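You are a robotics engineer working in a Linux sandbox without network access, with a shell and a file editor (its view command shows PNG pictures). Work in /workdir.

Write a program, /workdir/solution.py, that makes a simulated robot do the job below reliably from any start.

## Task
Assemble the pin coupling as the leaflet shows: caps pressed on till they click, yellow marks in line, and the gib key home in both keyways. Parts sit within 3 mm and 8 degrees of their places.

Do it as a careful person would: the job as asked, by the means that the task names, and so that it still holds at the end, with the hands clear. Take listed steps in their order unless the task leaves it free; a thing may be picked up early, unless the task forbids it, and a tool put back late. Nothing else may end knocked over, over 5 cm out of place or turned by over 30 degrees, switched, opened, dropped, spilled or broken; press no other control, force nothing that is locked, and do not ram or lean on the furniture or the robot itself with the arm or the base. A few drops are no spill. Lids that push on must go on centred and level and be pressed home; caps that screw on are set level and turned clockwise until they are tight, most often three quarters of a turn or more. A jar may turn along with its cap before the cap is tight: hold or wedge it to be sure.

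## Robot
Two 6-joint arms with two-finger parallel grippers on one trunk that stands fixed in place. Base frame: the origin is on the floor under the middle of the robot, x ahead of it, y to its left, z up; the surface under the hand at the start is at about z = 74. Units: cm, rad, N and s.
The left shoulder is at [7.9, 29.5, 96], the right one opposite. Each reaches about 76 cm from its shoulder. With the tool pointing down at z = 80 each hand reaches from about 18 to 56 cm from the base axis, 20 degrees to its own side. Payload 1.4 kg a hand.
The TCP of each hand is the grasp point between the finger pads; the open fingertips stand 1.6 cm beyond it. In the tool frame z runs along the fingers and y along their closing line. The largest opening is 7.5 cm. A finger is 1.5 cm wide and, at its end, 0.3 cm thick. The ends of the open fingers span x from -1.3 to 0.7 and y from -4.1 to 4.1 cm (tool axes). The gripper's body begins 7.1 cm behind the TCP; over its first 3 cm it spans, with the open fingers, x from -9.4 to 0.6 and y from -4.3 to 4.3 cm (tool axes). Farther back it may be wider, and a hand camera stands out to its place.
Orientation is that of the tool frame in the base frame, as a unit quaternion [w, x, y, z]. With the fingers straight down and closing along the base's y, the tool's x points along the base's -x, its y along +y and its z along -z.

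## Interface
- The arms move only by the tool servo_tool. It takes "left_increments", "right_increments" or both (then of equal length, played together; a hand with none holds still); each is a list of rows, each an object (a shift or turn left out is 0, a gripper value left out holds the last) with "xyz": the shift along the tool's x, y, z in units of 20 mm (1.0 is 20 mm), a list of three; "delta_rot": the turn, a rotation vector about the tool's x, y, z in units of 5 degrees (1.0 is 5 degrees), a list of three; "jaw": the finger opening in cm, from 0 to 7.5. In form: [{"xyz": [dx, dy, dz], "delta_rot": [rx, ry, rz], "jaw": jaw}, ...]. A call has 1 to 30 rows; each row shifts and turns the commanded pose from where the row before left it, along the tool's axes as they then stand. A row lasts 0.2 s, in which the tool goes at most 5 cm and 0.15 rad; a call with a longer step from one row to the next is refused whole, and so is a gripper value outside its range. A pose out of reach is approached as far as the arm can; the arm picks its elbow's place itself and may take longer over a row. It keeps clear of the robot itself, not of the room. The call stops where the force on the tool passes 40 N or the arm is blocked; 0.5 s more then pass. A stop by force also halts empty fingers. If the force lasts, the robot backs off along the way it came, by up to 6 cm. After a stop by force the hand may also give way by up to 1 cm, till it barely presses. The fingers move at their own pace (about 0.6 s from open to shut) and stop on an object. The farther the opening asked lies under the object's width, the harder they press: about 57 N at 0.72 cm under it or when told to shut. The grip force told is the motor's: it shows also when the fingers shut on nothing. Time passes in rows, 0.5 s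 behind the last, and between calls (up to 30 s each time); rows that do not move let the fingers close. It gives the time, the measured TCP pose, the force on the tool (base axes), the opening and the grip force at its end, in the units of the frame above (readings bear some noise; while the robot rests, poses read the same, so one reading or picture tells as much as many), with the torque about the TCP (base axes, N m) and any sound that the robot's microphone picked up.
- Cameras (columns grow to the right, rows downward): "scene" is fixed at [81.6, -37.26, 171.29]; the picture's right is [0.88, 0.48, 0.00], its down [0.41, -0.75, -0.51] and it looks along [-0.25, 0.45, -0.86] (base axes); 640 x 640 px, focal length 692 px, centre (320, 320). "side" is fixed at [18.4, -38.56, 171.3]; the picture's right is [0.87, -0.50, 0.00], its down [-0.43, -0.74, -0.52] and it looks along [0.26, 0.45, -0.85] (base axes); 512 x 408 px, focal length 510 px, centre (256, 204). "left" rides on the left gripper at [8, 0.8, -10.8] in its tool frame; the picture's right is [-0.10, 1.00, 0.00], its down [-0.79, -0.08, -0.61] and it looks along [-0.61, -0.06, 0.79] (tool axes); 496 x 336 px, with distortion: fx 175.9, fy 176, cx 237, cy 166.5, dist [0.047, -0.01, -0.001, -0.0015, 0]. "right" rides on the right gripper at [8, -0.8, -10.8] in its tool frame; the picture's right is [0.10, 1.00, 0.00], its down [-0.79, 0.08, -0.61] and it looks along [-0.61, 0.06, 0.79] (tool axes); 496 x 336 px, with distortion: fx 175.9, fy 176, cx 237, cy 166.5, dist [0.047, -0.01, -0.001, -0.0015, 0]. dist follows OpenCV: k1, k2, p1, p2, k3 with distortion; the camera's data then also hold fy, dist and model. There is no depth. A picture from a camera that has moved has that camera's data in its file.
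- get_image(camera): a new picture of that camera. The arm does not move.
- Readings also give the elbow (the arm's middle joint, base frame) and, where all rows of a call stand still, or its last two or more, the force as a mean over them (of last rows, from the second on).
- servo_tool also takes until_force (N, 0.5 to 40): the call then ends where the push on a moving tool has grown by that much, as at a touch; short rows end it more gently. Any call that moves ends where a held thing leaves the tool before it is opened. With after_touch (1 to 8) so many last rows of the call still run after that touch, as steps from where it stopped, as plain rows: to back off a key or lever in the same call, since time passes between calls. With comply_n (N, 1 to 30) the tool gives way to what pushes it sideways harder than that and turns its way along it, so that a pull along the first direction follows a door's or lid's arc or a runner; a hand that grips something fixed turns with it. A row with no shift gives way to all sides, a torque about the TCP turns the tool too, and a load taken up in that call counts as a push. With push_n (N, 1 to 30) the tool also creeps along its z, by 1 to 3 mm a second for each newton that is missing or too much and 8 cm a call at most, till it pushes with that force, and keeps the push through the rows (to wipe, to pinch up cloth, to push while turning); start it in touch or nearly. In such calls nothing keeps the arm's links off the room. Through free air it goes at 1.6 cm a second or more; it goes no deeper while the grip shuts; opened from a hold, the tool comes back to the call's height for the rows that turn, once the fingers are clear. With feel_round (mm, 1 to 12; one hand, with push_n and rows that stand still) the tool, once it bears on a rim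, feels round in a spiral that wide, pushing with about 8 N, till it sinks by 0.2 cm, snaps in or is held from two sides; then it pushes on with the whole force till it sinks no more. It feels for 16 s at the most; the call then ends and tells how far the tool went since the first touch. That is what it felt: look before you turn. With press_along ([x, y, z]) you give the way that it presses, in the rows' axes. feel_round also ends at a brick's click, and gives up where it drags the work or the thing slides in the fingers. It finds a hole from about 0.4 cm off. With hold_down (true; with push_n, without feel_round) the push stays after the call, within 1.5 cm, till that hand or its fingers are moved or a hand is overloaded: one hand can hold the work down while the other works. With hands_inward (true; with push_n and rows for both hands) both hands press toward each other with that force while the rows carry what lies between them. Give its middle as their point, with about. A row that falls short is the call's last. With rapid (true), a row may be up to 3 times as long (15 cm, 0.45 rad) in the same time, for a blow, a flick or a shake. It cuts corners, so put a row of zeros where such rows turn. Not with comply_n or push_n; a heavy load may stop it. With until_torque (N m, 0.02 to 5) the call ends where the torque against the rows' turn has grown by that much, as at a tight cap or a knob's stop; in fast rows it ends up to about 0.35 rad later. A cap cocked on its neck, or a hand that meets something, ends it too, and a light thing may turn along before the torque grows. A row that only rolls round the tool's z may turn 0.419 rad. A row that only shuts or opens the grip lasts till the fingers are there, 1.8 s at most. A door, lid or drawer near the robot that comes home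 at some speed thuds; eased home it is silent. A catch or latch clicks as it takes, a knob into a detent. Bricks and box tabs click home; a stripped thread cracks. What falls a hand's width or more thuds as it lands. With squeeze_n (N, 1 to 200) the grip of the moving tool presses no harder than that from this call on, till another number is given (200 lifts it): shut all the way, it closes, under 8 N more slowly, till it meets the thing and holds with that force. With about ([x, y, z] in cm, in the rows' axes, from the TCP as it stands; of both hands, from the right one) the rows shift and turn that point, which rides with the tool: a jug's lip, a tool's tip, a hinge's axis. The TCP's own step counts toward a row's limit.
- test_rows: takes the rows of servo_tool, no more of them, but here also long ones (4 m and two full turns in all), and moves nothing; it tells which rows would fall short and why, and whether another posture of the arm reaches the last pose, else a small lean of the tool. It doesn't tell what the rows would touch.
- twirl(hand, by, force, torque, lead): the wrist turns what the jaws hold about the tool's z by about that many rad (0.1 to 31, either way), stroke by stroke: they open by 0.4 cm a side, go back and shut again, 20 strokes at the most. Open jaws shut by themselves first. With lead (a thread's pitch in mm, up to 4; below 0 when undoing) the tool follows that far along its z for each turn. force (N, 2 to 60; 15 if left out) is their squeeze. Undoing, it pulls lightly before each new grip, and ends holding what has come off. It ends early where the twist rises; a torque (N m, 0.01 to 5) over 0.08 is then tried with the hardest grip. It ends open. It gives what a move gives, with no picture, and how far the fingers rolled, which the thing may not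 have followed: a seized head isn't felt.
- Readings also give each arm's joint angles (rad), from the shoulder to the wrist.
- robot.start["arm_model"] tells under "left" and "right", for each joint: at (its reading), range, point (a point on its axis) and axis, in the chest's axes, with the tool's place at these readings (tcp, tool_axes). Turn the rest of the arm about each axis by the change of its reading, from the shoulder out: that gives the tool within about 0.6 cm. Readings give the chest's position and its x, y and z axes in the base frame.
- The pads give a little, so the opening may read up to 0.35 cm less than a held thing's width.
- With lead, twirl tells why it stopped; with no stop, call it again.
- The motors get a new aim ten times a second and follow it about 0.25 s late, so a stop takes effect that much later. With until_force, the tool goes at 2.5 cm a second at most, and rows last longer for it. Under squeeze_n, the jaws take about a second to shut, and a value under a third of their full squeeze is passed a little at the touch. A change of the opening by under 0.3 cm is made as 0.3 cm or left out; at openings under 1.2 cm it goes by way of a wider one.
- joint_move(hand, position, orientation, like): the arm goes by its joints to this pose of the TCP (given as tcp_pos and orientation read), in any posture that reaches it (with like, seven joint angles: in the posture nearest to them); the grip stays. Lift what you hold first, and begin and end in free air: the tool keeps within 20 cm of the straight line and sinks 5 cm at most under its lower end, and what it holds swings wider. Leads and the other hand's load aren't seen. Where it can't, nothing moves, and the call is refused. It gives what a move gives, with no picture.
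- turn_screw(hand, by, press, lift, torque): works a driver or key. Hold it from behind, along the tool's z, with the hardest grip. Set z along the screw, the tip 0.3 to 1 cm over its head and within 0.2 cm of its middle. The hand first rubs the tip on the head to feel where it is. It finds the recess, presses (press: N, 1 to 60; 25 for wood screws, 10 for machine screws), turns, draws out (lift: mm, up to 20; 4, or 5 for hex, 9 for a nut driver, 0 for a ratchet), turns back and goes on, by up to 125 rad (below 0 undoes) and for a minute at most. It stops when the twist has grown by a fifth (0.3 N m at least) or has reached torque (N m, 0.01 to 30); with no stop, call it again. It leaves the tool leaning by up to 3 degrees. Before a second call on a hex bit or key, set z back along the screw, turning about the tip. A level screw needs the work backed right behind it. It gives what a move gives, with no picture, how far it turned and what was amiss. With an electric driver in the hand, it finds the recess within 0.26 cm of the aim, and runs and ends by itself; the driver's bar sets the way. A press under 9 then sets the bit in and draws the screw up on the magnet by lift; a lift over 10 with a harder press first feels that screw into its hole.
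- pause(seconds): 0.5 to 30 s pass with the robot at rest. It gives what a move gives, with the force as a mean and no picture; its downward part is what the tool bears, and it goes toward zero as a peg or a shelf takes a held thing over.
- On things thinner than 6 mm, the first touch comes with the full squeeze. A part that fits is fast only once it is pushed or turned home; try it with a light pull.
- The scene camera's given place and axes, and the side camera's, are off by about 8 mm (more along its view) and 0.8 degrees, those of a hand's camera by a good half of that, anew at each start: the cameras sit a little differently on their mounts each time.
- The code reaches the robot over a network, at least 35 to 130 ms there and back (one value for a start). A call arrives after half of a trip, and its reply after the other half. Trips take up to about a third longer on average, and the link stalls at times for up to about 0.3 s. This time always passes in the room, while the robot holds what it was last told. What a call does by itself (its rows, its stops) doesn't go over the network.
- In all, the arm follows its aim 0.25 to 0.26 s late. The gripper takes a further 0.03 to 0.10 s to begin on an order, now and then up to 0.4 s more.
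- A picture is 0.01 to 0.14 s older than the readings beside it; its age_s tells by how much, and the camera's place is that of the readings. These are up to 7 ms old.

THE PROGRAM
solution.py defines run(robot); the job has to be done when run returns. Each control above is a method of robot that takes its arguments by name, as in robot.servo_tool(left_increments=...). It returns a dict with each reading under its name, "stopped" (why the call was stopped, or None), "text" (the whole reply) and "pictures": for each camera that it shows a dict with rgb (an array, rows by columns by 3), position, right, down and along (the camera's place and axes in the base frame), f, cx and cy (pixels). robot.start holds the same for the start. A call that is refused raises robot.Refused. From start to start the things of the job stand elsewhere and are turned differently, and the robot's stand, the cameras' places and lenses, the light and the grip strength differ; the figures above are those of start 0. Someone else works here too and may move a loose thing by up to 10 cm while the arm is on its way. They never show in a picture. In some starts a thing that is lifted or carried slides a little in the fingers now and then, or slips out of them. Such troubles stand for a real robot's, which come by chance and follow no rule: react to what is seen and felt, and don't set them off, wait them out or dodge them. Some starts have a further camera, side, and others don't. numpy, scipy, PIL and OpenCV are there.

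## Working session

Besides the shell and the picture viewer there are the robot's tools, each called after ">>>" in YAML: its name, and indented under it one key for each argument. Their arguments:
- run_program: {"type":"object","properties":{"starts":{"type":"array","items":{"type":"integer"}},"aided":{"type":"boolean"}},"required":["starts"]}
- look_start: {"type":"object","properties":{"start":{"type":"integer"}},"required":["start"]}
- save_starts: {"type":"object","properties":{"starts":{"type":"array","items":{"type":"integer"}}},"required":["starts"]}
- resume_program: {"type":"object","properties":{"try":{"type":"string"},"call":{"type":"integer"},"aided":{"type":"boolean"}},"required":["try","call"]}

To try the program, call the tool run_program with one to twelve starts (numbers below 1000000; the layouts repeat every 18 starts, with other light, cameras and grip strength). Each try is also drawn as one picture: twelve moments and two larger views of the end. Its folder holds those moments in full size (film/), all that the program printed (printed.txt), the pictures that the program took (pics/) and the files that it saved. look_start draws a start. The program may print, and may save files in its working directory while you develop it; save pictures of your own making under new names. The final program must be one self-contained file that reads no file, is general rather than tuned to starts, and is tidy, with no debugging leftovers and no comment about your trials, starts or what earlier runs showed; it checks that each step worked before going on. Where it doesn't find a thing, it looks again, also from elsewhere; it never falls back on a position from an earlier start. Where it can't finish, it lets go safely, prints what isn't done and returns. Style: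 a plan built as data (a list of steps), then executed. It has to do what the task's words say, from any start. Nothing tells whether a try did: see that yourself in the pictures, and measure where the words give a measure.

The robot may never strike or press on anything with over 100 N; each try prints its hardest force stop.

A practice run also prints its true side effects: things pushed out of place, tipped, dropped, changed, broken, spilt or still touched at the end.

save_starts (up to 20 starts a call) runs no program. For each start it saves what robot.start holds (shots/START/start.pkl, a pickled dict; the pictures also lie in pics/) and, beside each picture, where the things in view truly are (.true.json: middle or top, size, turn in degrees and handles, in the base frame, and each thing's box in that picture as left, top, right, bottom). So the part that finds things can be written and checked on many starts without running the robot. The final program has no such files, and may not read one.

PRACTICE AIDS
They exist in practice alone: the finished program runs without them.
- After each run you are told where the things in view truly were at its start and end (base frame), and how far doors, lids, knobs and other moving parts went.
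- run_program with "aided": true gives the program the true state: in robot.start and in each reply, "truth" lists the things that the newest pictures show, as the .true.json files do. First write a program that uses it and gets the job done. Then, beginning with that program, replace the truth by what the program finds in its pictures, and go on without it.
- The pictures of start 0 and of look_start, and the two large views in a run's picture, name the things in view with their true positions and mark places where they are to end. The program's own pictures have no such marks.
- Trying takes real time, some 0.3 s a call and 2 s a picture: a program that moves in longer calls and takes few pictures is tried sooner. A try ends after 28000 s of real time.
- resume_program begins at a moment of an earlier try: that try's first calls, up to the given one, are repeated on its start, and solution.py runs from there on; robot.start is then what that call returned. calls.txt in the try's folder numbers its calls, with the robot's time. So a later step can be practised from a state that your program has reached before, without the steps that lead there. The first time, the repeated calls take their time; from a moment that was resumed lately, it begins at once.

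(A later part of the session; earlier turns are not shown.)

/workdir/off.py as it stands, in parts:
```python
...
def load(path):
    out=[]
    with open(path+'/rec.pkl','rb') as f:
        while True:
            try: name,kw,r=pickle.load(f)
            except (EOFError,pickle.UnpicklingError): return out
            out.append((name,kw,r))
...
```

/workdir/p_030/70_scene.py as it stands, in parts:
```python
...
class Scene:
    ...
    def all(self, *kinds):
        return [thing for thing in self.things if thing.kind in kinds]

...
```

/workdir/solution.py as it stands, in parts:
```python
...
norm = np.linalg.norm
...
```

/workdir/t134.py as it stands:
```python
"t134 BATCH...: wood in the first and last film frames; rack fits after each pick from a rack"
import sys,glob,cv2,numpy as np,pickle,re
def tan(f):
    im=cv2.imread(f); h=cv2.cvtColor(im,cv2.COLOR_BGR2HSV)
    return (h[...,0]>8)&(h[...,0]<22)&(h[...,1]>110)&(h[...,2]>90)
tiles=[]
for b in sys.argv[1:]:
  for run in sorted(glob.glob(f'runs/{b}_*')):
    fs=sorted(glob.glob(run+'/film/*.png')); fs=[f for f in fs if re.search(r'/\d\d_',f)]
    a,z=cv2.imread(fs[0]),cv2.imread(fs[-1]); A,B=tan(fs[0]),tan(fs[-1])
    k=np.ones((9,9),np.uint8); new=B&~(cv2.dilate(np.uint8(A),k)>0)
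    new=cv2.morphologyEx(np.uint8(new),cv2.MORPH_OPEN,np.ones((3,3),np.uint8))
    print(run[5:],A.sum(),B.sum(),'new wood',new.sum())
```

View /workdir/o147.png

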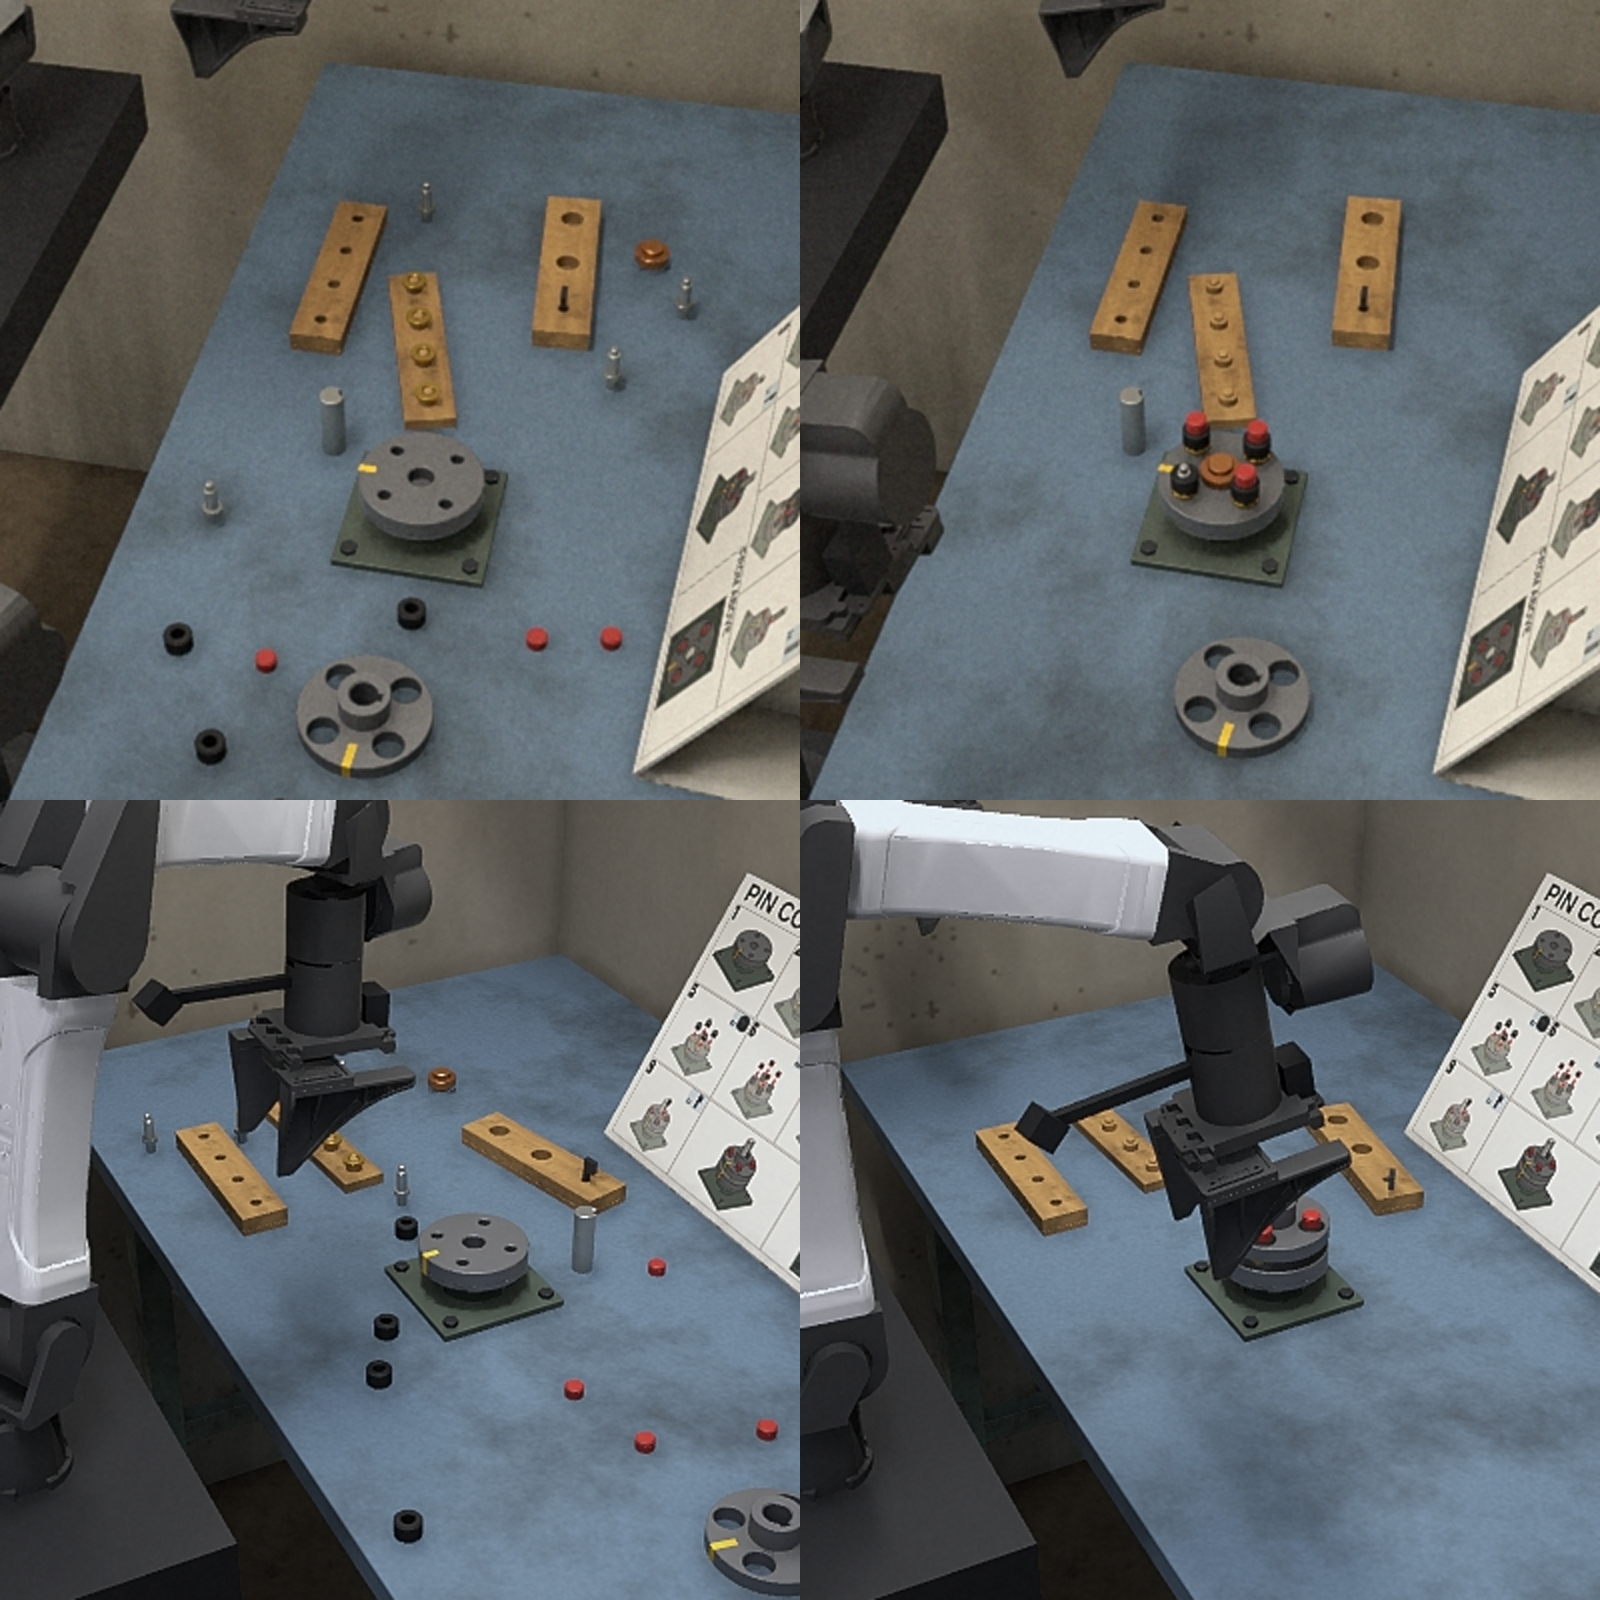

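>>> run_program:
  starts: [208,209,210,211,212,213,214,215,216,217]
  aided: false

```text
start 208: the program ran to its end; ended at 1056 s after 854 calls; force stops 0; side effects: none; picture: runs/031_start208/film.png
truly, at the start (base frame, cm): drive pin middle [50.6, 8.4, 76.2], turned 64.0 degrees; brass pin washer middle [45.4, 36.8, 76.2], turned -92.0 degrees; rubber buffer middle [66.3, 9.1, 74.8], turned 34.0 degrees; drive pin middle [36.0, 7.7, 76.2], turned 38.0 degrees; brass pin washer middle [45.3, 32.0, 76.2], turned -92.0 degrees; rubber buffer middle [45.8, -41.9, 74.8], turned 7.0 degrees; drive pin middle [31.4, 21.8, 76.2], turned 22.0 degrees; brass pin washer middle [45.1, 27.2, 76.2], turned -92.0 degrees; rubber buffer middle [40.2, 4.5, 74.8], turned -70.0 degrees; drive pin middle [56.3, 39.3, 76.2], turned 107.0 degrees; brass pin washer middle [44.9, 22.4, 76.2], turned -92.0 degrees; rubber buffer middle [49.9, -20.4, 74.8], turned 32.0 degrees; centring piece middle [60.2, 19.6, 75.4], turned 46.0 degrees; upper coupling half middle [63.9, -14.7, 75.7], turned -17.0 degrees; keywayed shaft middle [53.0, 32.4, 77.1], turned -168.0 degrees; gib key middle [65.6, 17.4, 76.5], turned -67.0 degrees
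truly, at the end (base frame, cm): drive pin middle [53.4, 1.4, 80.2], turned 92.0 degrees; brass pin washer middle [48.6, -3.4, 79.9], turned -107.0 degrees; rubber buffer middle [48.6, 1.4, 80.9], turned 21.0 degrees; drive pin middle [53.4, -3.3, 80.2], turned 102.0 degrees; brass pin washer middle [48.5, 1.4, 79.9], turned -121.0 degrees; rubber buffer middle [48.6, -3.4, 80.9], turned 51.0 degrees; drive pin middle [48.6, 1.4, 80.2], turned 38.0 degrees; brass pin washer middle [53.4, -3.3, 79.9], turned -120.0 degrees; rubber buffer middle [53.4, 1.5, 80.9], turned -83.0 degrees; drive pin middle [48.6, -3.4, 80.2], turned 49.0 degrees; brass pin washer middle [53.4, 1.5, 79.9], turned -63.0 degrees; rubber buffer middle [53.5, -3.3, 80.9], turned 18.0 degrees; centring piece middle [51.0, -0.9, 79.7], turned 27.0 degrees; upper coupling half middle [51.0, -0.9, 81.9], turned -89.0 degrees; keywayed shaft middle [51.0, -0.9, 83.9], turned -91.0 degrees; gib key middle [51.0, -2.3, 83.0], turned -88.0 degrees
the centring piece left the fingers
the pin left the fingers
The coupling is assembled.

start 209: the program ran to its end; ended at 786 s after 775 calls; force stops 0; side effects: none; picture: runs/031_start209/film.png
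truly, at the start (base frame, cm): drive pin middle [37.8, 1.4, 76.2], turned -40.0 degrees; brass pin washer middle [46.4, 23.8, 76.2], turned -86.0 degrees; rubber buffer middle [59.7, -25.8, 74.8], turned 114.0 degrees; drive pin middle [53.9, 27.9, 76.2], turned 90.0 degrees; brass pin washer middle [46.8, 19.0, 76.2], turned -86.0 degrees; rubber buffer middle [40.1, -15.2, 74.8], turned 40.0 degrees; drive pin middle [28.6, -4.1, 76.2], turned -163.0 degrees; brass pin washer middle [47.1, 14.2, 76.2], turned -86.0 degrees; rubber buffer middle [47.4, -31.6, 74.8], turned 13.0 degrees; drive pin middle [46.7, 3.0, 76.2], turned 123.0 degrees; brass pin washer middle [47.5, 9.5, 76.2], turned -86.0 degrees; rubber buffer middle [42.2, -53.0, 74.8], turned -144.0 degrees; centring piece middle [59.6, 29.5, 75.1], turned 176.0 degrees; upper coupling half middle [58.6, -15.5, 75.7], turned -88.0 degrees; keywayed shaft middle [57.1, -3.7, 77.1], turned 81.0 degrees; gib key middle [59.2, 6.6, 76.5], turned -79.0 degrees
truly, at the end (base frame, cm): drive pin middle [48.4, -8.4, 80.2], turned -100.0 degrees; brass pin washer middle [43.6, -8.4, 79.9], turned -75.0 degrees; rubber buffer middle [48.4, -8.4, 80.9], turned 116.0 degrees; drive pin middle [43.6, -8.4, 80.2], turned 44.0 degrees; brass pin washer middle [43.6, -3.6, 79.9], turned -121.0 degrees; rubber buffer middle [48.4, -3.6, 80.9], turned 36.0 degrees; drive pin middle [43.6, -3.6, 80.2], turned 135.0 degrees; rubber buffer middle [43.6, -3.6, 80.9], turned 23.0 degrees; drive pin middle [48.4, -3.6, 80.2], turned 107.0 degrees; brass pin washer middle [48.4, -3.6, 79.9], turned -119.0 degrees; rubber buffer middle [43.6, -8.4, 80.9], turned -84.0 degrees; centring piece middle [46.0, -6.0, 79.7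], turned 130.0 degrees; upper coupling half middle [46.1, -5.9, 81.9], turned -90.0 degrees; keywayed shaft middle [46.0, -5.9, 83.9], turned -92.0 degrees; gib key middle [46.1, -7.4, 83.0], turned -89.0 degrees; red retaining cap middle [48.4, -3.6, 82.3], turned 126.0 degrees
the right hand can't reach that far
The coupling is assembled.

start 210: the program ran to its end; ended at 920 s after 826 calls; force stops 0; side effects: none; picture: runs/031_start210/film.png
truly, at the start (base frame, cm): drive pin middle [76.8, 31.0, 76.2], turned 168.0 degrees; brass pin washer middle [50.1, 40.4, 76.2], turned -110.0 degrees; rubber buffer middle [43.6, 12.3, 74.8], turned -34.0 degrees; drive pin middle [59.3, 43.9, 76.2], turned -102.0 degrees; brass pin washer middle [48.4, 35.9, 76.2], turned -110.0 degrees; rubber buffer middle [39.9, -32.1, 74.8], turned -178.0 degrees; drive pin middle [41.2, 17.2, 76.2], turned -152.0 degrees; brass pin washer middle [46.8, 31.3, 76.2], turned -110.0 degrees; rubber buffer middle [59.0, -15.8, 74.8], turned -102.0 degrees; drive pin middle [32.2, 34.2, 76.2], turned -57.0 degrees; brass pin washer middle [45.2, 26.8, 76.2], turned -110.0 degrees; rubber buffer middle [40.2, 5.9, 74.8], turned 44.0 degrees; centring piece middle [52.7, 11.3, 75.4], turned -170.0 degrees; upper coupling half middle [47.9, -22.1, 75.7], turned 140.0 degrees; keywayed shaft middle [49.7, 51.2, 77.1], turned 92.0 degrees; gib key middle [62.7, 16.3, 76.5], turned -90.0 degrees
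truly, at the end (base frame, cm): rubber buffer middle [53.4, 6.5, 80.9], turned -2.0 degrees; rubber buffer middle [48.6, 1.7, 80.9], turned -146.0 degrees; rubber buffer middle [48.6, 6.5, 80.9], turned -101.0 degrees; rubber buffer middle [53.4, 1.7, 80.9], turned 45.0 degrees; upper coupling half middle [51.0, 4.1, 81.9], turned -89.0 degrees; keywayed shaft middle [51.0, 4.1, 83.9], turned -91.0 degrees; gib key middle [51.0, 2.7, 83.0], turned -88.0 degrees; red retaining cap middle [53.4, 1.7, 82.3], turned -9.0 degrees; red retaining cap middle [53.4, 6.5, 82.3], turned -96.0 degrees; red retaining cap middle [48.6, 1.6, 82.3], turned 126.0 degrees; red retaining cap middle [48.6, 6.5, 82.3], turned -173.0 degrees; pin block middle [38.0, 31.2, 75.0], turned -90.0 degrees; washer rail middle [47.6, 33.6, 75.2], turned -110.0 degrees; shaft block middle [62.7, 23.2, 75.0], turned -91.0 degrees
The coupling is assembled.

start 211: the program ran to its end; ended at 794 s after 809 calls; force stops 0; side effects: none; picture: runs/031_start211/film.png
truly, at the start (base frame, cm): drive pin middle [45.9, 10.4, 76.2], turned -161.0 degrees; brass pin washer middle [49.2, 32.0, 76.2], turned -92.0 degrees; rubber buffer middle [41.7, -36.7, 74.8], turned 37.0 degrees; drive pin middle [32.7, 15.0, 76.2], turned -41.0 degrees; brass pin washer middle [49.1, 27.2, 76.2], turned -92.0 degrees; rubber buffer middle [33.3, -7.8, 74.8], turned 117.0 degrees; drive pin middle [42.2, -3.2, 76.2], turned 123.0 degrees; brass pin washer middle [48.9, 22.4, 76.2], turned -92.0 degrees; rubber buffer middle [30.3, -0.3, 74.8], turned 28.0 degrees; drive pin middle [30.7, 5.9, 76.2], turned 19.0 degrees; brass pin washer middle [48.8, 17.6, 76.2], turned -92.0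 degrees; rubber buffer middle [40.3, -45.0, 74.8], turned 125.0 degrees; centring piece middle [64.5, 16.2, 75.1], turned -100.0 degrees; upper coupling half middle [59.3, -37.4, 75.7], turned 96.0 degrees; keywayed shaft middle [49.9, 45.3, 77.1], turned -16.0 degrees; gib key middle [60.3, 23.5, 76.5], turned -98.0 degrees
truly, at the end (base frame, cm): drive pin middle [53.4, 1.4, 80.2], turned -142.0 degrees; brass pin washer middle [48.5, -3.4, 79.9], turned -72.0 degrees; rubber buffer middle [48.5, 1.5, 80.9], turned 69.0 degrees; drive pin middle [48.6, -3.4, 80.2], turned -69.0 degrees; brass pin washer middle [48.5, 1.5, 79.9], turned -135.0 degrees; rubber buffer middle [53.3, 1.5, 80.9], turned 103.0 degrees; drive pin middle [53.4, -3.4, 80.2], turned 95.0 degrees; brass pin washer middle [53.3, -3.3, 79.9], turned -104.0 degrees; rubber buffer middle [53.3, -3.3, 80.9], turned -31.0 degrees; drive pin middle [48.6, 1.4, 80.2], turned 50.0 degrees; brass pin washer middle [53.3, 1.4, 79.9], turned -58.0 degrees; rubber buffer middle [48.5, -3.3, 80.9], turned -173.0 degrees; centring piece middle [51.0, -0.9, 79.7], turned -114.0 degrees; upper coupling half middle [51.0, -0.9, 81.9], turned -90.0 degrees; keywayed shaft middle [51.0, -0.9, 83.9], turned -91.0 degrees; gib key middle [51.0, -2.3, 83.0], turned -90.0 degrees
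The coupling is assembled.

start 212: the program ran to its end; ended at 918 s after 861 calls; force stops 0; side effects: none; picture: runs/031_start212/film.png
truly, at the start (base frame, cm): drive pin middle [31.3, 25.2, 76.2], turned 124.0 degrees; brass pin washer middle [48.6, 33.0, 76.2], turned -90.0 degrees; rubber buffer middle [51.2, -50.7, 74.8], turned 126.0 degrees; drive pin middle [40.1, 7.8, 76.2], turned 49.0 degrees; brass pin washer middle [48.6, 28.2, 76.2], turned -90.0 degrees; rubber buffer middle [67.4, -17.8, 74.8], turned 104.0 degrees; drive pin middle [33.9, 3.9, 76.2], turned -81.0 degrees; brass pin washer middle [48.6, 23.4, 76.2], turned -90.0 degrees; rubber buffer middle [40.4, -14.3, 74.8], turned 105.0 degrees; drive pin middle [38.5, -9.8, 76.2], turned 87.0 degrees; brass pin washer middle [48.6, 18.6, 76.2], turned -90.0 degrees; rubber buffer middle [35.1, -18.2, 74.8], turned -144.0 degrees; centring piece middle [67.3, 2.6, 75.1], turned 57.0 degrees; upper coupling half middle [54.6, -37.3, 75.7], turned 112.0 degrees; keywayed shaft middle [67.2, 20.7, 77.1], turned -177.0 degrees; gib key middle [56.5, 4.4, 76.5], turned -104.0 degrees
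truly, at the end (base frame, cm): rubber buffer middle [48.6, -8.4, 80.9], turned -175.0 degrees; rubber buffer middle [53.4, -8.4, 80.9], turned 90.0 degrees; rubber buffer middle [53.4, -3.6, 80.9], turned 105.0 degrees; rubber buffer middle [48.6, -3.6, 80.9], turned -141.0 degrees; upper coupling half middle [51.0, -5.9, 81.9], turned -90.0 degrees; keywayed shaft middle [51.0, -5.9, 83.9], turned -90.0 degrees; gib key middle [51.1, -7.4, 83.0], turned -90.0 degrees; red retaining cap middle [48.6, -8.4, 82.3], turned -143.0 degrees; red retaining cap middle [53.4, -3.6, 82.3], turned 106.0 degrees; red retaining cap middle [48.6, -3.6, 82.3], turned 44.0 degrees; red retaining cap middle [53.4, -8.4, 82.3], turned 179.0 degrees; pin block middle [38.0, 21.2, 75.0], turned -90.0 degrees; washer rail middle [48.6, 25.8, 75.2], turned -90.0 degrees; shaft block middle [58.1, 11.0, 75.0], turned -104.0 degrees
the shaft isn't where it was
The coupling is assembled.

start 213: the program ran to its end; ended at 927 s after 854 calls; force stops 0; side effects: none; picture: runs/031_start213/film.png
truly, at the start (base frame, cm): drive pin middle [32.8, 11.5, 76.2], turned 66.0 degrees; brass pin washer middle [46.2, 37.3, 76.2], turned -88.0 degrees; rubber buffer middle [53.0, -12.9, 74.8], turned 126.0 degrees; drive pin middle [71.1, 38.1, 76.2], turned 46.0 degrees; brass pin washer middle [46.4, 32.5, 76.2], turned -88.0 degrees; rubber buffer middle [36.0, 2.4, 74.8], turned 16.0 degrees; drive pin middle [35.9, 38.9, 76.2], turned -129.0 degrees; brass pin washer middle [46.5, 27.7, 76.2], turned -88.0 degrees; rubber buffer middle [54.7, -18.9, 74.8], turned -88.0 degrees; drive pin middle [55.0, 8.6, 76.2], turned 101.0 degrees; brass pin washer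 middle [46.7, 22.9, 76.2], turned -88.0 degrees; rubber buffer middle [36.4, -28.0, 74.8], turned 88.0 degrees; centring piece middle [31.8, 31.9, 75.1], turned -88.0 degrees; upper coupling half middle [53.4, -28.4, 75.7], turned 9.0 degrees; keywayed shaft middle [53.2, 37.0, 77.1], turned -99.0 degrees; gib key middle [68.1, 18.6, 76.5], turned -55.0 degrees
truly, at the end (base frame, cm): rubber buffer middle [53.3, 1.4, 80.9], turned 151.0 degrees; rubber buffer middle [48.5, 1.4, 80.9], turned 33.0 degrees; rubber buffer middle [53.3, -3.4, 80.9], turned -101.0 degrees; rubber buffer middle [48.5, -3.4, 80.9], turned 96.0 degrees; upper coupling half middle [50.9, -1.0, 81.9], turned -90.0 degrees; keywayed shaft middle [50.9, -1.0, 83.9], turned -89.0 degrees; gib key middle [69.0, 18.4, 76.5], turned -37.0 degrees; red retaining cap middle [48.6, -3.4, 82.3], turned -141.0 degrees; red retaining cap middle [53.4, 1.4, 82.3], turned -121.0 degrees; red retaining cap middle [53.4, -3.4, 82.3], turned -12.0 degrees; red retaining cap middle [48.6, 1.4, 82.3], turned -96.0 degrees; pin block middle [38.0, 26.0, 75.0], turned -90.0 degrees; washer rail middle [46.5, 30.1, 75.2], turned -88.0 degrees; shaft block middle [62.4, 20.5, 75.0], turned -17.0 degrees
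the gib key binds in its rack
the gib key binds in its rack
the gib key binds in its rack
the gib key binds in its rack
no gib key can be found or reached
Not done: gib key

start 214: the program ran to its end; ended at 906 s after 888 calls; force stops 0; side effects: none; picture: runs/031_start214/film.png
truly, at the start (base frame, cm): drive pin middle [60.3, 24.1, 76.2], turned 174.0 degrees; brass pin washer middle [41.9, 36.3, 76.2], turned -89.0 degrees; rubber buffer middle [38.0, -8.6, 74.8], turned -106.0 degrees; drive pin middle [55.5, 8.9, 76.2], turned -114.0 degrees; brass pin washer middle [42.0, 31.5, 76.2], turned -89.0 degrees; rubber buffer middle [50.8, -23.8, 74.8], turned -55.0 degrees; drive pin middle [27.3, 8.1, 76.2], turned -100.0 degrees; brass pin washer middle [42.0, 26.7, 76.2], turned -89.0 degrees; rubber buffer middle [33.8, 6.1, 74.8], turned 73.0 degrees; drive pin middle [43.6, -5.8, 76.2], turned -156.0 degrees; brass pin washer middle [42.1, 21.9, 76.2], turned -89.0 degrees; rubber buffer middle [35.1, -45.6, 74.8], turned 160.0 degrees; centring piece middle [60.6, 13.4, 75.1], turned -29.0 degrees; upper coupling half middle [57.2, -7.1, 75.7], turned -133.0 degrees; keywayed shaft middle [57.1, 44.9, 77.1], turned 53.0 degrees; gib key middle [50.3, 23.9, 76.5], turned -97.0 degrees
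truly, at the end (base frame, cm): drive pin middle [43.6, 1.6, 80.2], turned 176.0 degrees; brass pin washer middle [43.6, 1.7, 79.9], turned -89.0 degrees; rubber buffer middle [48.4, 1.7, 80.9], turned 91.0 degrees; brass pin washer middle [43.6, 6.5, 79.9], turned -106.0 degrees; rubber buffer middle [43.6, 6.5, 80.9], turned -55.0 degrees; drive pin middle [43.6, 6.5, 80.1], turned -56.0 degrees; brass pin washer middle [48.4, 1.7, 79.9], turned -121.0 degrees; rubber buffer middle [48.4, 6.5, 80.9], turned 129.0 degrees; drive pin middle [48.4, 1.7, 80.2], turned -142.0 degrees; rubber buffer middle [43.6, 1.7, 80.9], turned -129.0 degrees; centring piece middle [46.0, 4.1, 79.7], turned -42.0 degrees; upper coupling half middle [46.0, 4.1, 81.9], turned -90.0 degrees; keywayed shaft middle [46.1, 4.1, 83.9], turned -93.0 degrees; gib key middle [46.0, 2.7, 83.0], turned -87.0 degrees; red retaining cap middle [48.4, 6.5, 82.3], turned 72.0 degrees; red retaining cap middle [43.6, 6.5, 82.3], turned -47.0 degrees
the buffer left the fingers
no room to put the gib key in as it is held
no room to put the gib key in as it is held
The coupling is assembled.

start 215: the program ran to its end; ended at 858 s after 757 calls; force stops 0; side effects: none; picture: runs/031_start215/film.png
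truly, at the start (base frame, cm): drive pin middle [64.0, 1.6, 76.2], turned -148.0 degrees; brass pin washer middle [48.6, 29.4, 76.2], turned -100.0 degrees; rubber buffer middle [48.8, -49.7, 74.8], turned 136.0 degrees; drive pin middle [35.4, -8.9, 76.2], turned 154.0 degrees; brass pin washer middle [47.7, 24.7, 76.2], turned -100.0 degrees; rubber buffer middle [37.4, -23.2, 74.8], turned -49.0 degrees; drive pin middle [53.0, 8.9, 76.2], turned 107.0 degrees; brass pin washer middle [46.9, 20.0, 76.2], turned -100.0 degrees; rubber buffer middle [60.1, -21.9, 74.8], turned -11.0 degrees; drive pin middle [32.5, 23.0, 76.2], turned 113.0 degrees; brass pin washer middle [46.0, 15.3, 76.2], turned -100.0 degrees; rubber buffer middle [39.7, -9.4, 74.8], turned 154.0 degrees; centring piece middle [30.4, 18.2, 75.1], turned -2.0 degrees; upper coupling half middle [47.9, -22.0, 75.7], turned -45.0 degrees; keywayed shaft middle [39.0, -2.0, 77.1], turned 105.0 degrees; gib key middle [59.4, 10.3, 76.5], turned -120.0 degrees
truly, at the end (base frame, cm): rubber buffer middle [48.6, -8.3, 80.9], turned -163.0 degrees; drive pin middle [48.6, -3.6, 80.2], turned 110.0 degrees; brass pin washer middle [48.6, -3.5, 79.9], turned -136.0 degrees; rubber buffer middle [48.6, -3.5, 80.9], turned -46.0 degrees; drive pin middle [53.4, -8.4, 80.2], turned 63.0 degrees; brass pin washer middle [53.4, -8.3, 79.9], turned -119.0 degrees; rubber buffer middle [53.4, -8.3, 80.9], turned -25.0 degrees; drive pin middle [48.6, -8.4, 80.2], turned 127.0 degrees; brass pin washer middle [53.4, -3.5, 79.9], turned -135.0 degrees; rubber buffer middle [53.4, -3.5, 80.9], turned 154.0 degrees; centring piece middle [51.0, -5.9, 79.7], turned -32.0 degrees; upper coupling half middle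 [51.0, -5.9, 81.9], turned -90.0 degrees; keywayed shaft middle [51.1, -5.9, 83.9], turned -91.0 degrees; gib key middle [51.0, -7.3, 83.0], turned -88.0 degrees; red retaining cap middle [53.4, -3.5, 82.3], turned -50.0 degrees; red retaining cap middle [48.6, -3.6, 82.3], turned 121.0 degrees
no way for the right hand
The coupling is assembled.

start 216: the program ran to its end; ended at 996 s after 966 calls; force stops 0; side effects: none; picture: runs/031_start216/film.png
truly, at the start (base frame, cm): drive pin middle [50.2, 20.7, 76.2], turned 7.0 degrees; brass pin washer middle [46.9, 43.9, 76.2], turned -93.0 degrees; rubber buffer middle [64.2, 5.7, 74.8], turned -58.0 degrees; drive pin middle [37.8, 54.4, 76.2], turned -46.0 degrees; brass pin washer middle [46.6, 39.1, 76.2], turned -93.0 degrees; rubber buffer middle [49.4, -28.3, 74.8], turned 151.0 degrees; drive pin middle [39.2, 22.4, 76.2], turned -52.0 degrees; brass pin washer middle [46.4, 34.3, 76.2], turned -93.0 degrees; rubber buffer middle [59.6, -5.2, 74.8], turned 113.0 degrees; drive pin middle [43.5, 16.4, 76.2], turned -126.0 degrees; brass pin washer middle [46.1, 29.5, 76.2], turned -93.0 degrees; rubber buffer middle [48.1, -9.7, 74.8], turned 7.0 degrees; centring piece middle [64.9, 24.8, 75.1], turned 125.0 degrees; upper coupling half middle [64.4, -18.6, 75.7], turned 171.0 degrees; keywayed shaft middle [49.3, 57.2, 77.1], turned 2.0 degrees; gib key middle [56.8, 32.4, 76.5], turned -99.0 degrees
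truly, at the end (base frame, cm): drive pin middle [53.4, 11.4, 80.2], turned 23.0 degrees; brass pin washer middle [48.6, 6.7, 79.9], turned -87.0 degrees; rubber buffer middle [53.4, 11.5, 80.9], turned -7.0 degrees; drive pin middle [48.6, 6.6, 80.2], turned 151.0 degrees; brass pin washer middle [48.6, 11.5, 79.9], turned -141.0 degrees; rubber buffer middle [48.6, 6.7, 80.9], turned -162.0 degrees; drive pin middle [48.6, 11.4, 80.1], turned -67.0 degrees; brass pin washer middle [53.4, 6.7, 79.9], turned -132.0 degrees; rubber buffer middle [53.4, 6.7, 80.9], turned 120.0 degrees; drive pin middle [53.4, 6.6, 80.2], turned -136.0 degrees; brass pin washer middle [53.4, 11.5, 79.9], turned -72.0 degrees; rubber buffer middle [48.6, 11.5, 80.9], turned 28.0 degrees; centring piece middle [51.0, 9.0, 79.7], turned 95.0 degrees; upper coupling half middle [51.0, 9.1, 81.9], turned -89.0 degrees; keywayed shaft middle [51.0, 9.1, 83.9], turned -92.0 degrees; gib key middle [51.0, 7.7, 83.0], turned -87.0 degrees
the pin doesn't go in
the pin doesn't go in
The coupling is assembled.

start 217: the program ran to its end; ended at 926 s after 891 calls; force stops 1, the hardest at 43 N; side effects: none; picture: runs/031_start217/film.png
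truly, at the start (base frame, cm): drive pin middle [29.3, 29.2, 76.2], turned 81.0 degrees; brass pin washer middle [47.7, 34.2, 76.2], turned -102.0 degrees; rubber buffer middle [34.2, -19.5, 74.8], turned -138.0 degrees; drive pin middle [62.2, 2.9, 76.2], turned 83.0 degrees; brass pin washer middle [46.7, 29.5, 76.2], turned -102.0 degrees; rubber buffer middle [67.7, 2.7, 74.8], turned 179.0 degrees; drive pin middle [41.6, 8.7, 76.2], turned 162.0 degrees; brass pin washer middle [45.7, 24.8, 76.2], turned -102.0 degrees; rubber buffer middle [40.8, -23.4, 74.8], turned -127.0 degrees; drive pin middle [58.8, 1.7, 74.8], turned -122.0 degrees; brass pin washer middle [44.8, 20.1, 76.2], turned -102.0 degrees; rubber buffer middle [32.6, -23.8, 74.8], turned 88.0 degrees; centring piece middle [55.2, 19.8, 75.1], turned 152.0 degrees; upper coupling half middle [49.4, -13.8, 75.7], turned 68.0 degrees; keywayed shaft middle [65.5, 42.7, 77.1], turned -138.0 degrees; gib key middle [59.9, 22.2, 76.5], turned -88.0 degrees
truly, at the end (base frame, cm): brass pin washer middle [48.5, 1.6, 79.9], turned -89.0 degrees; rubber buffer middle [48.6, 6.4, 80.9], turned -110.0 degrees; rubber buffer middle [53.4, 6.5, 80.9], turned -167.0 degrees; rubber buffer middle [53.4, 1.7, 80.9], turned -146.0 degrees; rubber buffer middle [48.6, 1.6, 80.9], turned 70.0 degrees; upper coupling half middle [51.0, 4.1, 81.9], turned -90.0 degrees; keywayed shaft middle [51.0, 4.1, 83.9], turned -92.0 degrees; gib key middle [51.0, 2.7, 83.0], turned -89.0 degrees; red retaining cap middle [48.6, 1.6, 82.3], turned -36.0 degrees; red retaining cap middle [53.4, 1.6, 82.3], turned 158.0 degrees; red retaining cap middle [48.6, 6.4, 82.3], turned 72.0 degrees; red retaining cap middle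 [53.4, 6.4, 82.3], turned -158.0 degrees; pin block middle [38.0, 31.0, 75.0], turned -90.0 degrees; washer rail middle [46.2, 27.2, 75.2], turned -102.0 degrees; shaft block middle [59.6, 29.0, 75.0], turned -88.0 degrees
The coupling is assembled.
```

```bash
cd /workdir && cat > t148.py <<'E'
import glob,cv2,json,numpy as np
BASE={208:(51,-.9),209:(46,-6),210:(51,4.1),211:(51,-.9),212:(51,-5.9),213:(50.9,-1),214:(46,4.1),215:(51,-5.9),216:(51,9.1),217:(51,4.1)}
rows=[]
for s,(x,y) in BASE.items():
    fs=sorted([p for p in glob.glob(f'runs/031_start{s}/pics/*.png') if p.endswith(('left.png','right.png'))],key=lambda p:int(p.split('/')[-1].split('_')[0]))
    tiles=[]
    for p in fs[::-1][:60]:
        j=json.load(open(p[:-4]+'.json'))
        d=np.array([x,y,82.5])-np.array(j['position'])
        z=d@np.array(j['along'])
        if z<5 or np.linalg.norm(d)>30: continue
        u=j['cx']+j['f']*(d@np.array(j['right']))/z; v=j['cy']+j['f']*(d@np.array(j['down']))/z
        r=j['f']*7/z
        if not(0.6*r<u<496-0.6*r and 0.6*r<v<336-0.6*r): continue
        im=cv2.imread(p); k=128/r
        t=cv2.warpAffine(im,np.array([[k,0,128-k*u],[0,k,128-k*v]]),(256,256),flags=cv2.INTER_CUBIC)
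        cv2.putText(t,f'{s} '+p.split('/')[-1][:-4],(3,14),0,0.5,(0,255,255),1)
        tiles.append(t)
        if len(tiles)==3: break
    tiles+= [np.zeros((256,256,3),np.uint8)]*(3-len(tiles))
    rows.append(np.hstack(tiles))
cv2.imwrite('o148.png',np.hstack([np.vstack(rows[:5]),np.vstack(rows[5:])]))
E
python3 t148.py; python3 t134.py 031 | cut -c1-100; cmp solution.py v/final_030.py && cmp solution.py runs/031_start208/solution.py && echo same; grep -n -E "open\(|pickle|truth|imwrite|\.save" solution.py | head; wc -l solution.py
```

```text
031_start208 1777 1128 new wood 111
031_start209 1785 1490 new wood 18
031_start210 2427 2470 new wood 0
031_start211 1816 1803 new wood 0
031_start212 1434 1397 new wood 0
031_start213 2553 2831 new wood 467
031_start214 1802 1831 new wood 0
031_start215 2044 2121 new wood 0
031_start216 4171 2889 new wood 0
031_start217 2253 2205 new wood 0
same
2932 solution.py
```

View /workdir/o148.png

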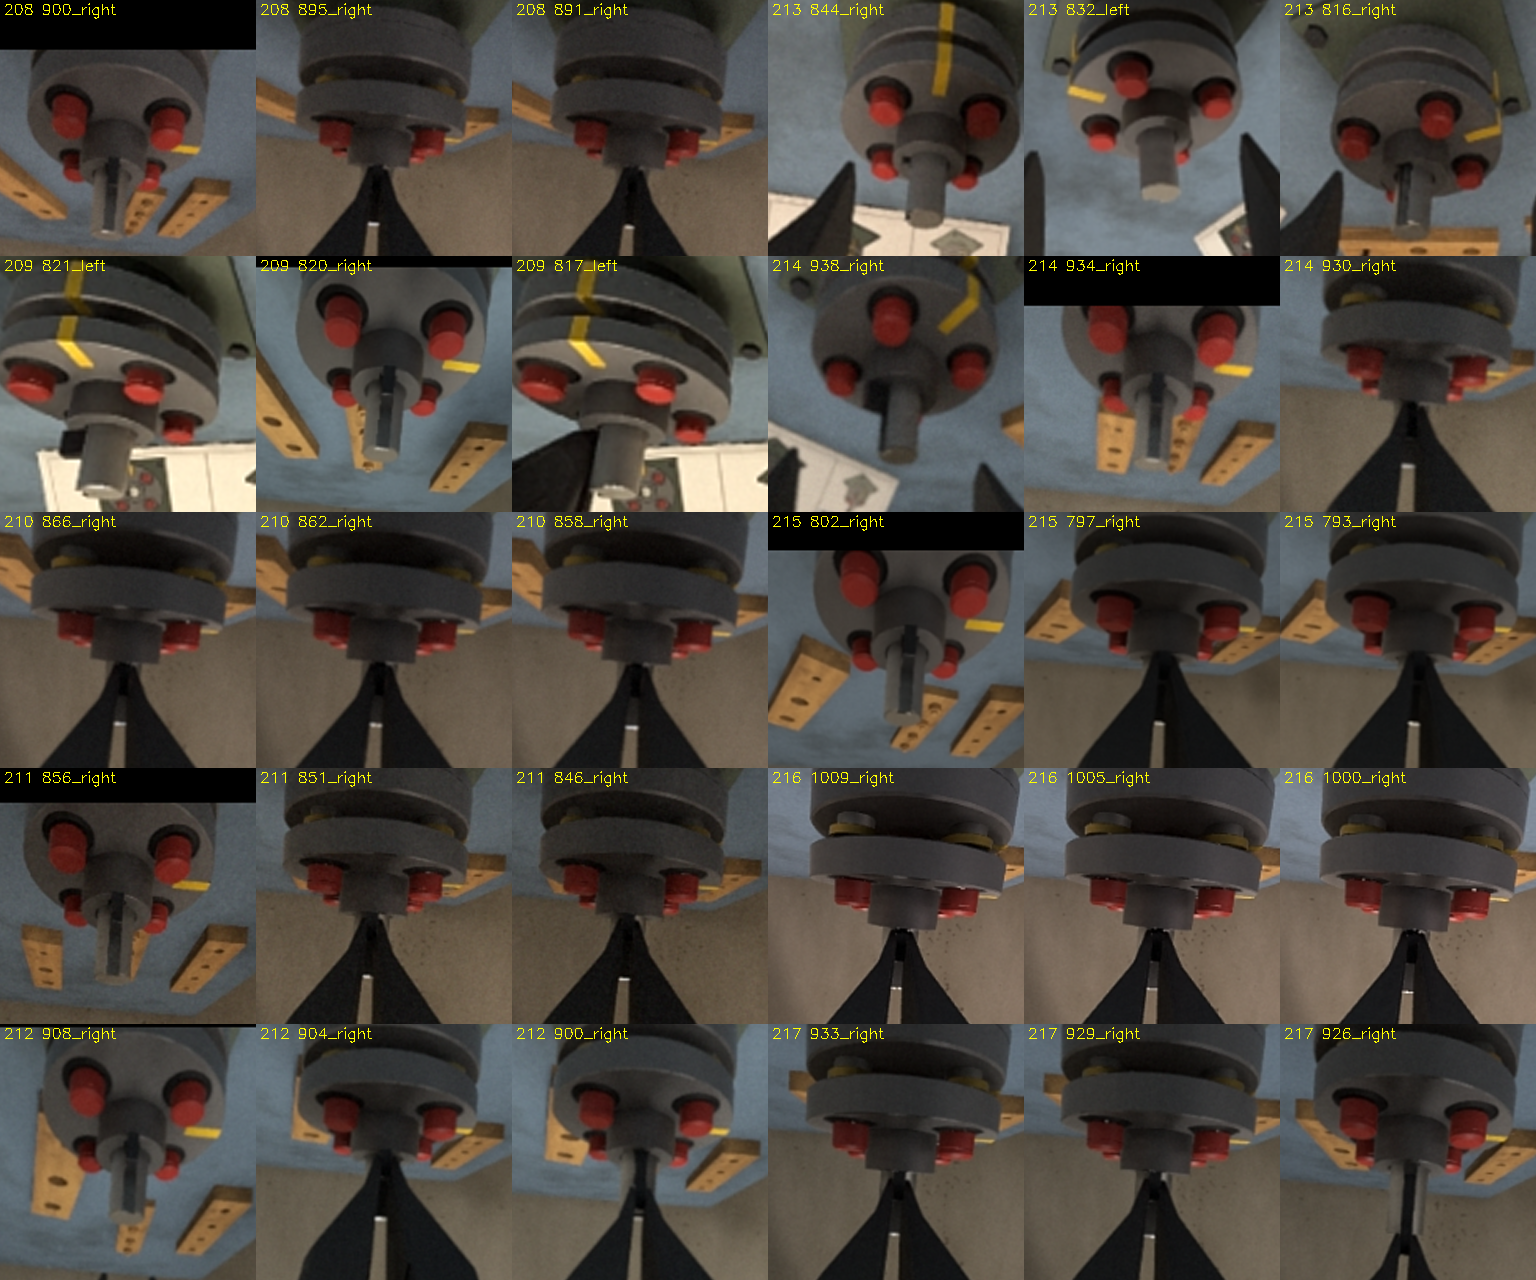

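```bash
cd /workdir && cat > t149.py <<'E'
import glob,cv2,json,numpy as np
BASE={208:(51,-.9),209:(46,-6),211:(51,-.9),214:(46,4.1),215:(51,-5.9),216:(51,9.1)}
rows=[]
for s,(x,y) in BASE.items():
    fs=sorted([p for p in glob.glob(f'runs/031_start{s}/pics/*.png') if p.endswith(('left.png','right.png'))],key=lambda p:int(p.split('/')[-1].split('_')[0]))
    c=[]
    for p in fs[::-1][:170]:
        j=json.load(open(p[:-4]+'.json'))
        d=np.array([x,y,82.0])-np.array(j['position'])
        z=d@np.array(j['along'])
        if z<5 or np.linalg.norm(d)>26: continue
        u=j['cx']+j['f']*(d@np.array(j['right']))/z; v=j['cy']+j['f']*(d@np.array(j['down']))/z
        r=j['f']*6.5/z
        if not(0.6*r<u<496-0.6*r and 0.6*r<v<336-0.6*r): continue
        im=cv2.imread(p); k=128/r
        t=cv2.warpAffine(im,np.array([[k,0,128-k*u],[0,k,128-k*v]]),(256,256),flags=cv2.INTER_CUBIC)
        f=t.astype(float); red=((f[...,2]>1.9*f[...,1])&(f[...,2]>50)).astype(np.uint8)
        n,_,st,_=cv2.connectedComponentsWithStats(red); a=sorted(st[1:,4])[::-1]+[0]*4
        t=cv2.rotate(t,cv2.ROTATE_180); cv2.putText(t,f'{s} '+p.split('/')[-1][:-4],(3,14),0,0.5,(0,255,255),1)
        c.append((a[3],int(p.split('/')[-1].split('_')[0]),t))
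    c.sort(key=lambda e:-e[0]); out=[]
    for e in c:
        if all(abs(e[1]-o[1])>10 for o in out): out.append(e)
    tiles=[o[2] for o in sorted(out[:5],key=lambda e:e[1])]; tiles+=[np.zeros((256,256,3),np.uint8)]*(5-len(tiles))
    rows.append(np.hstack(tiles))
cv2.imwrite('o149.png',np.vstack(rows))
E
python3 t149.py
```

```text
(no output)
```

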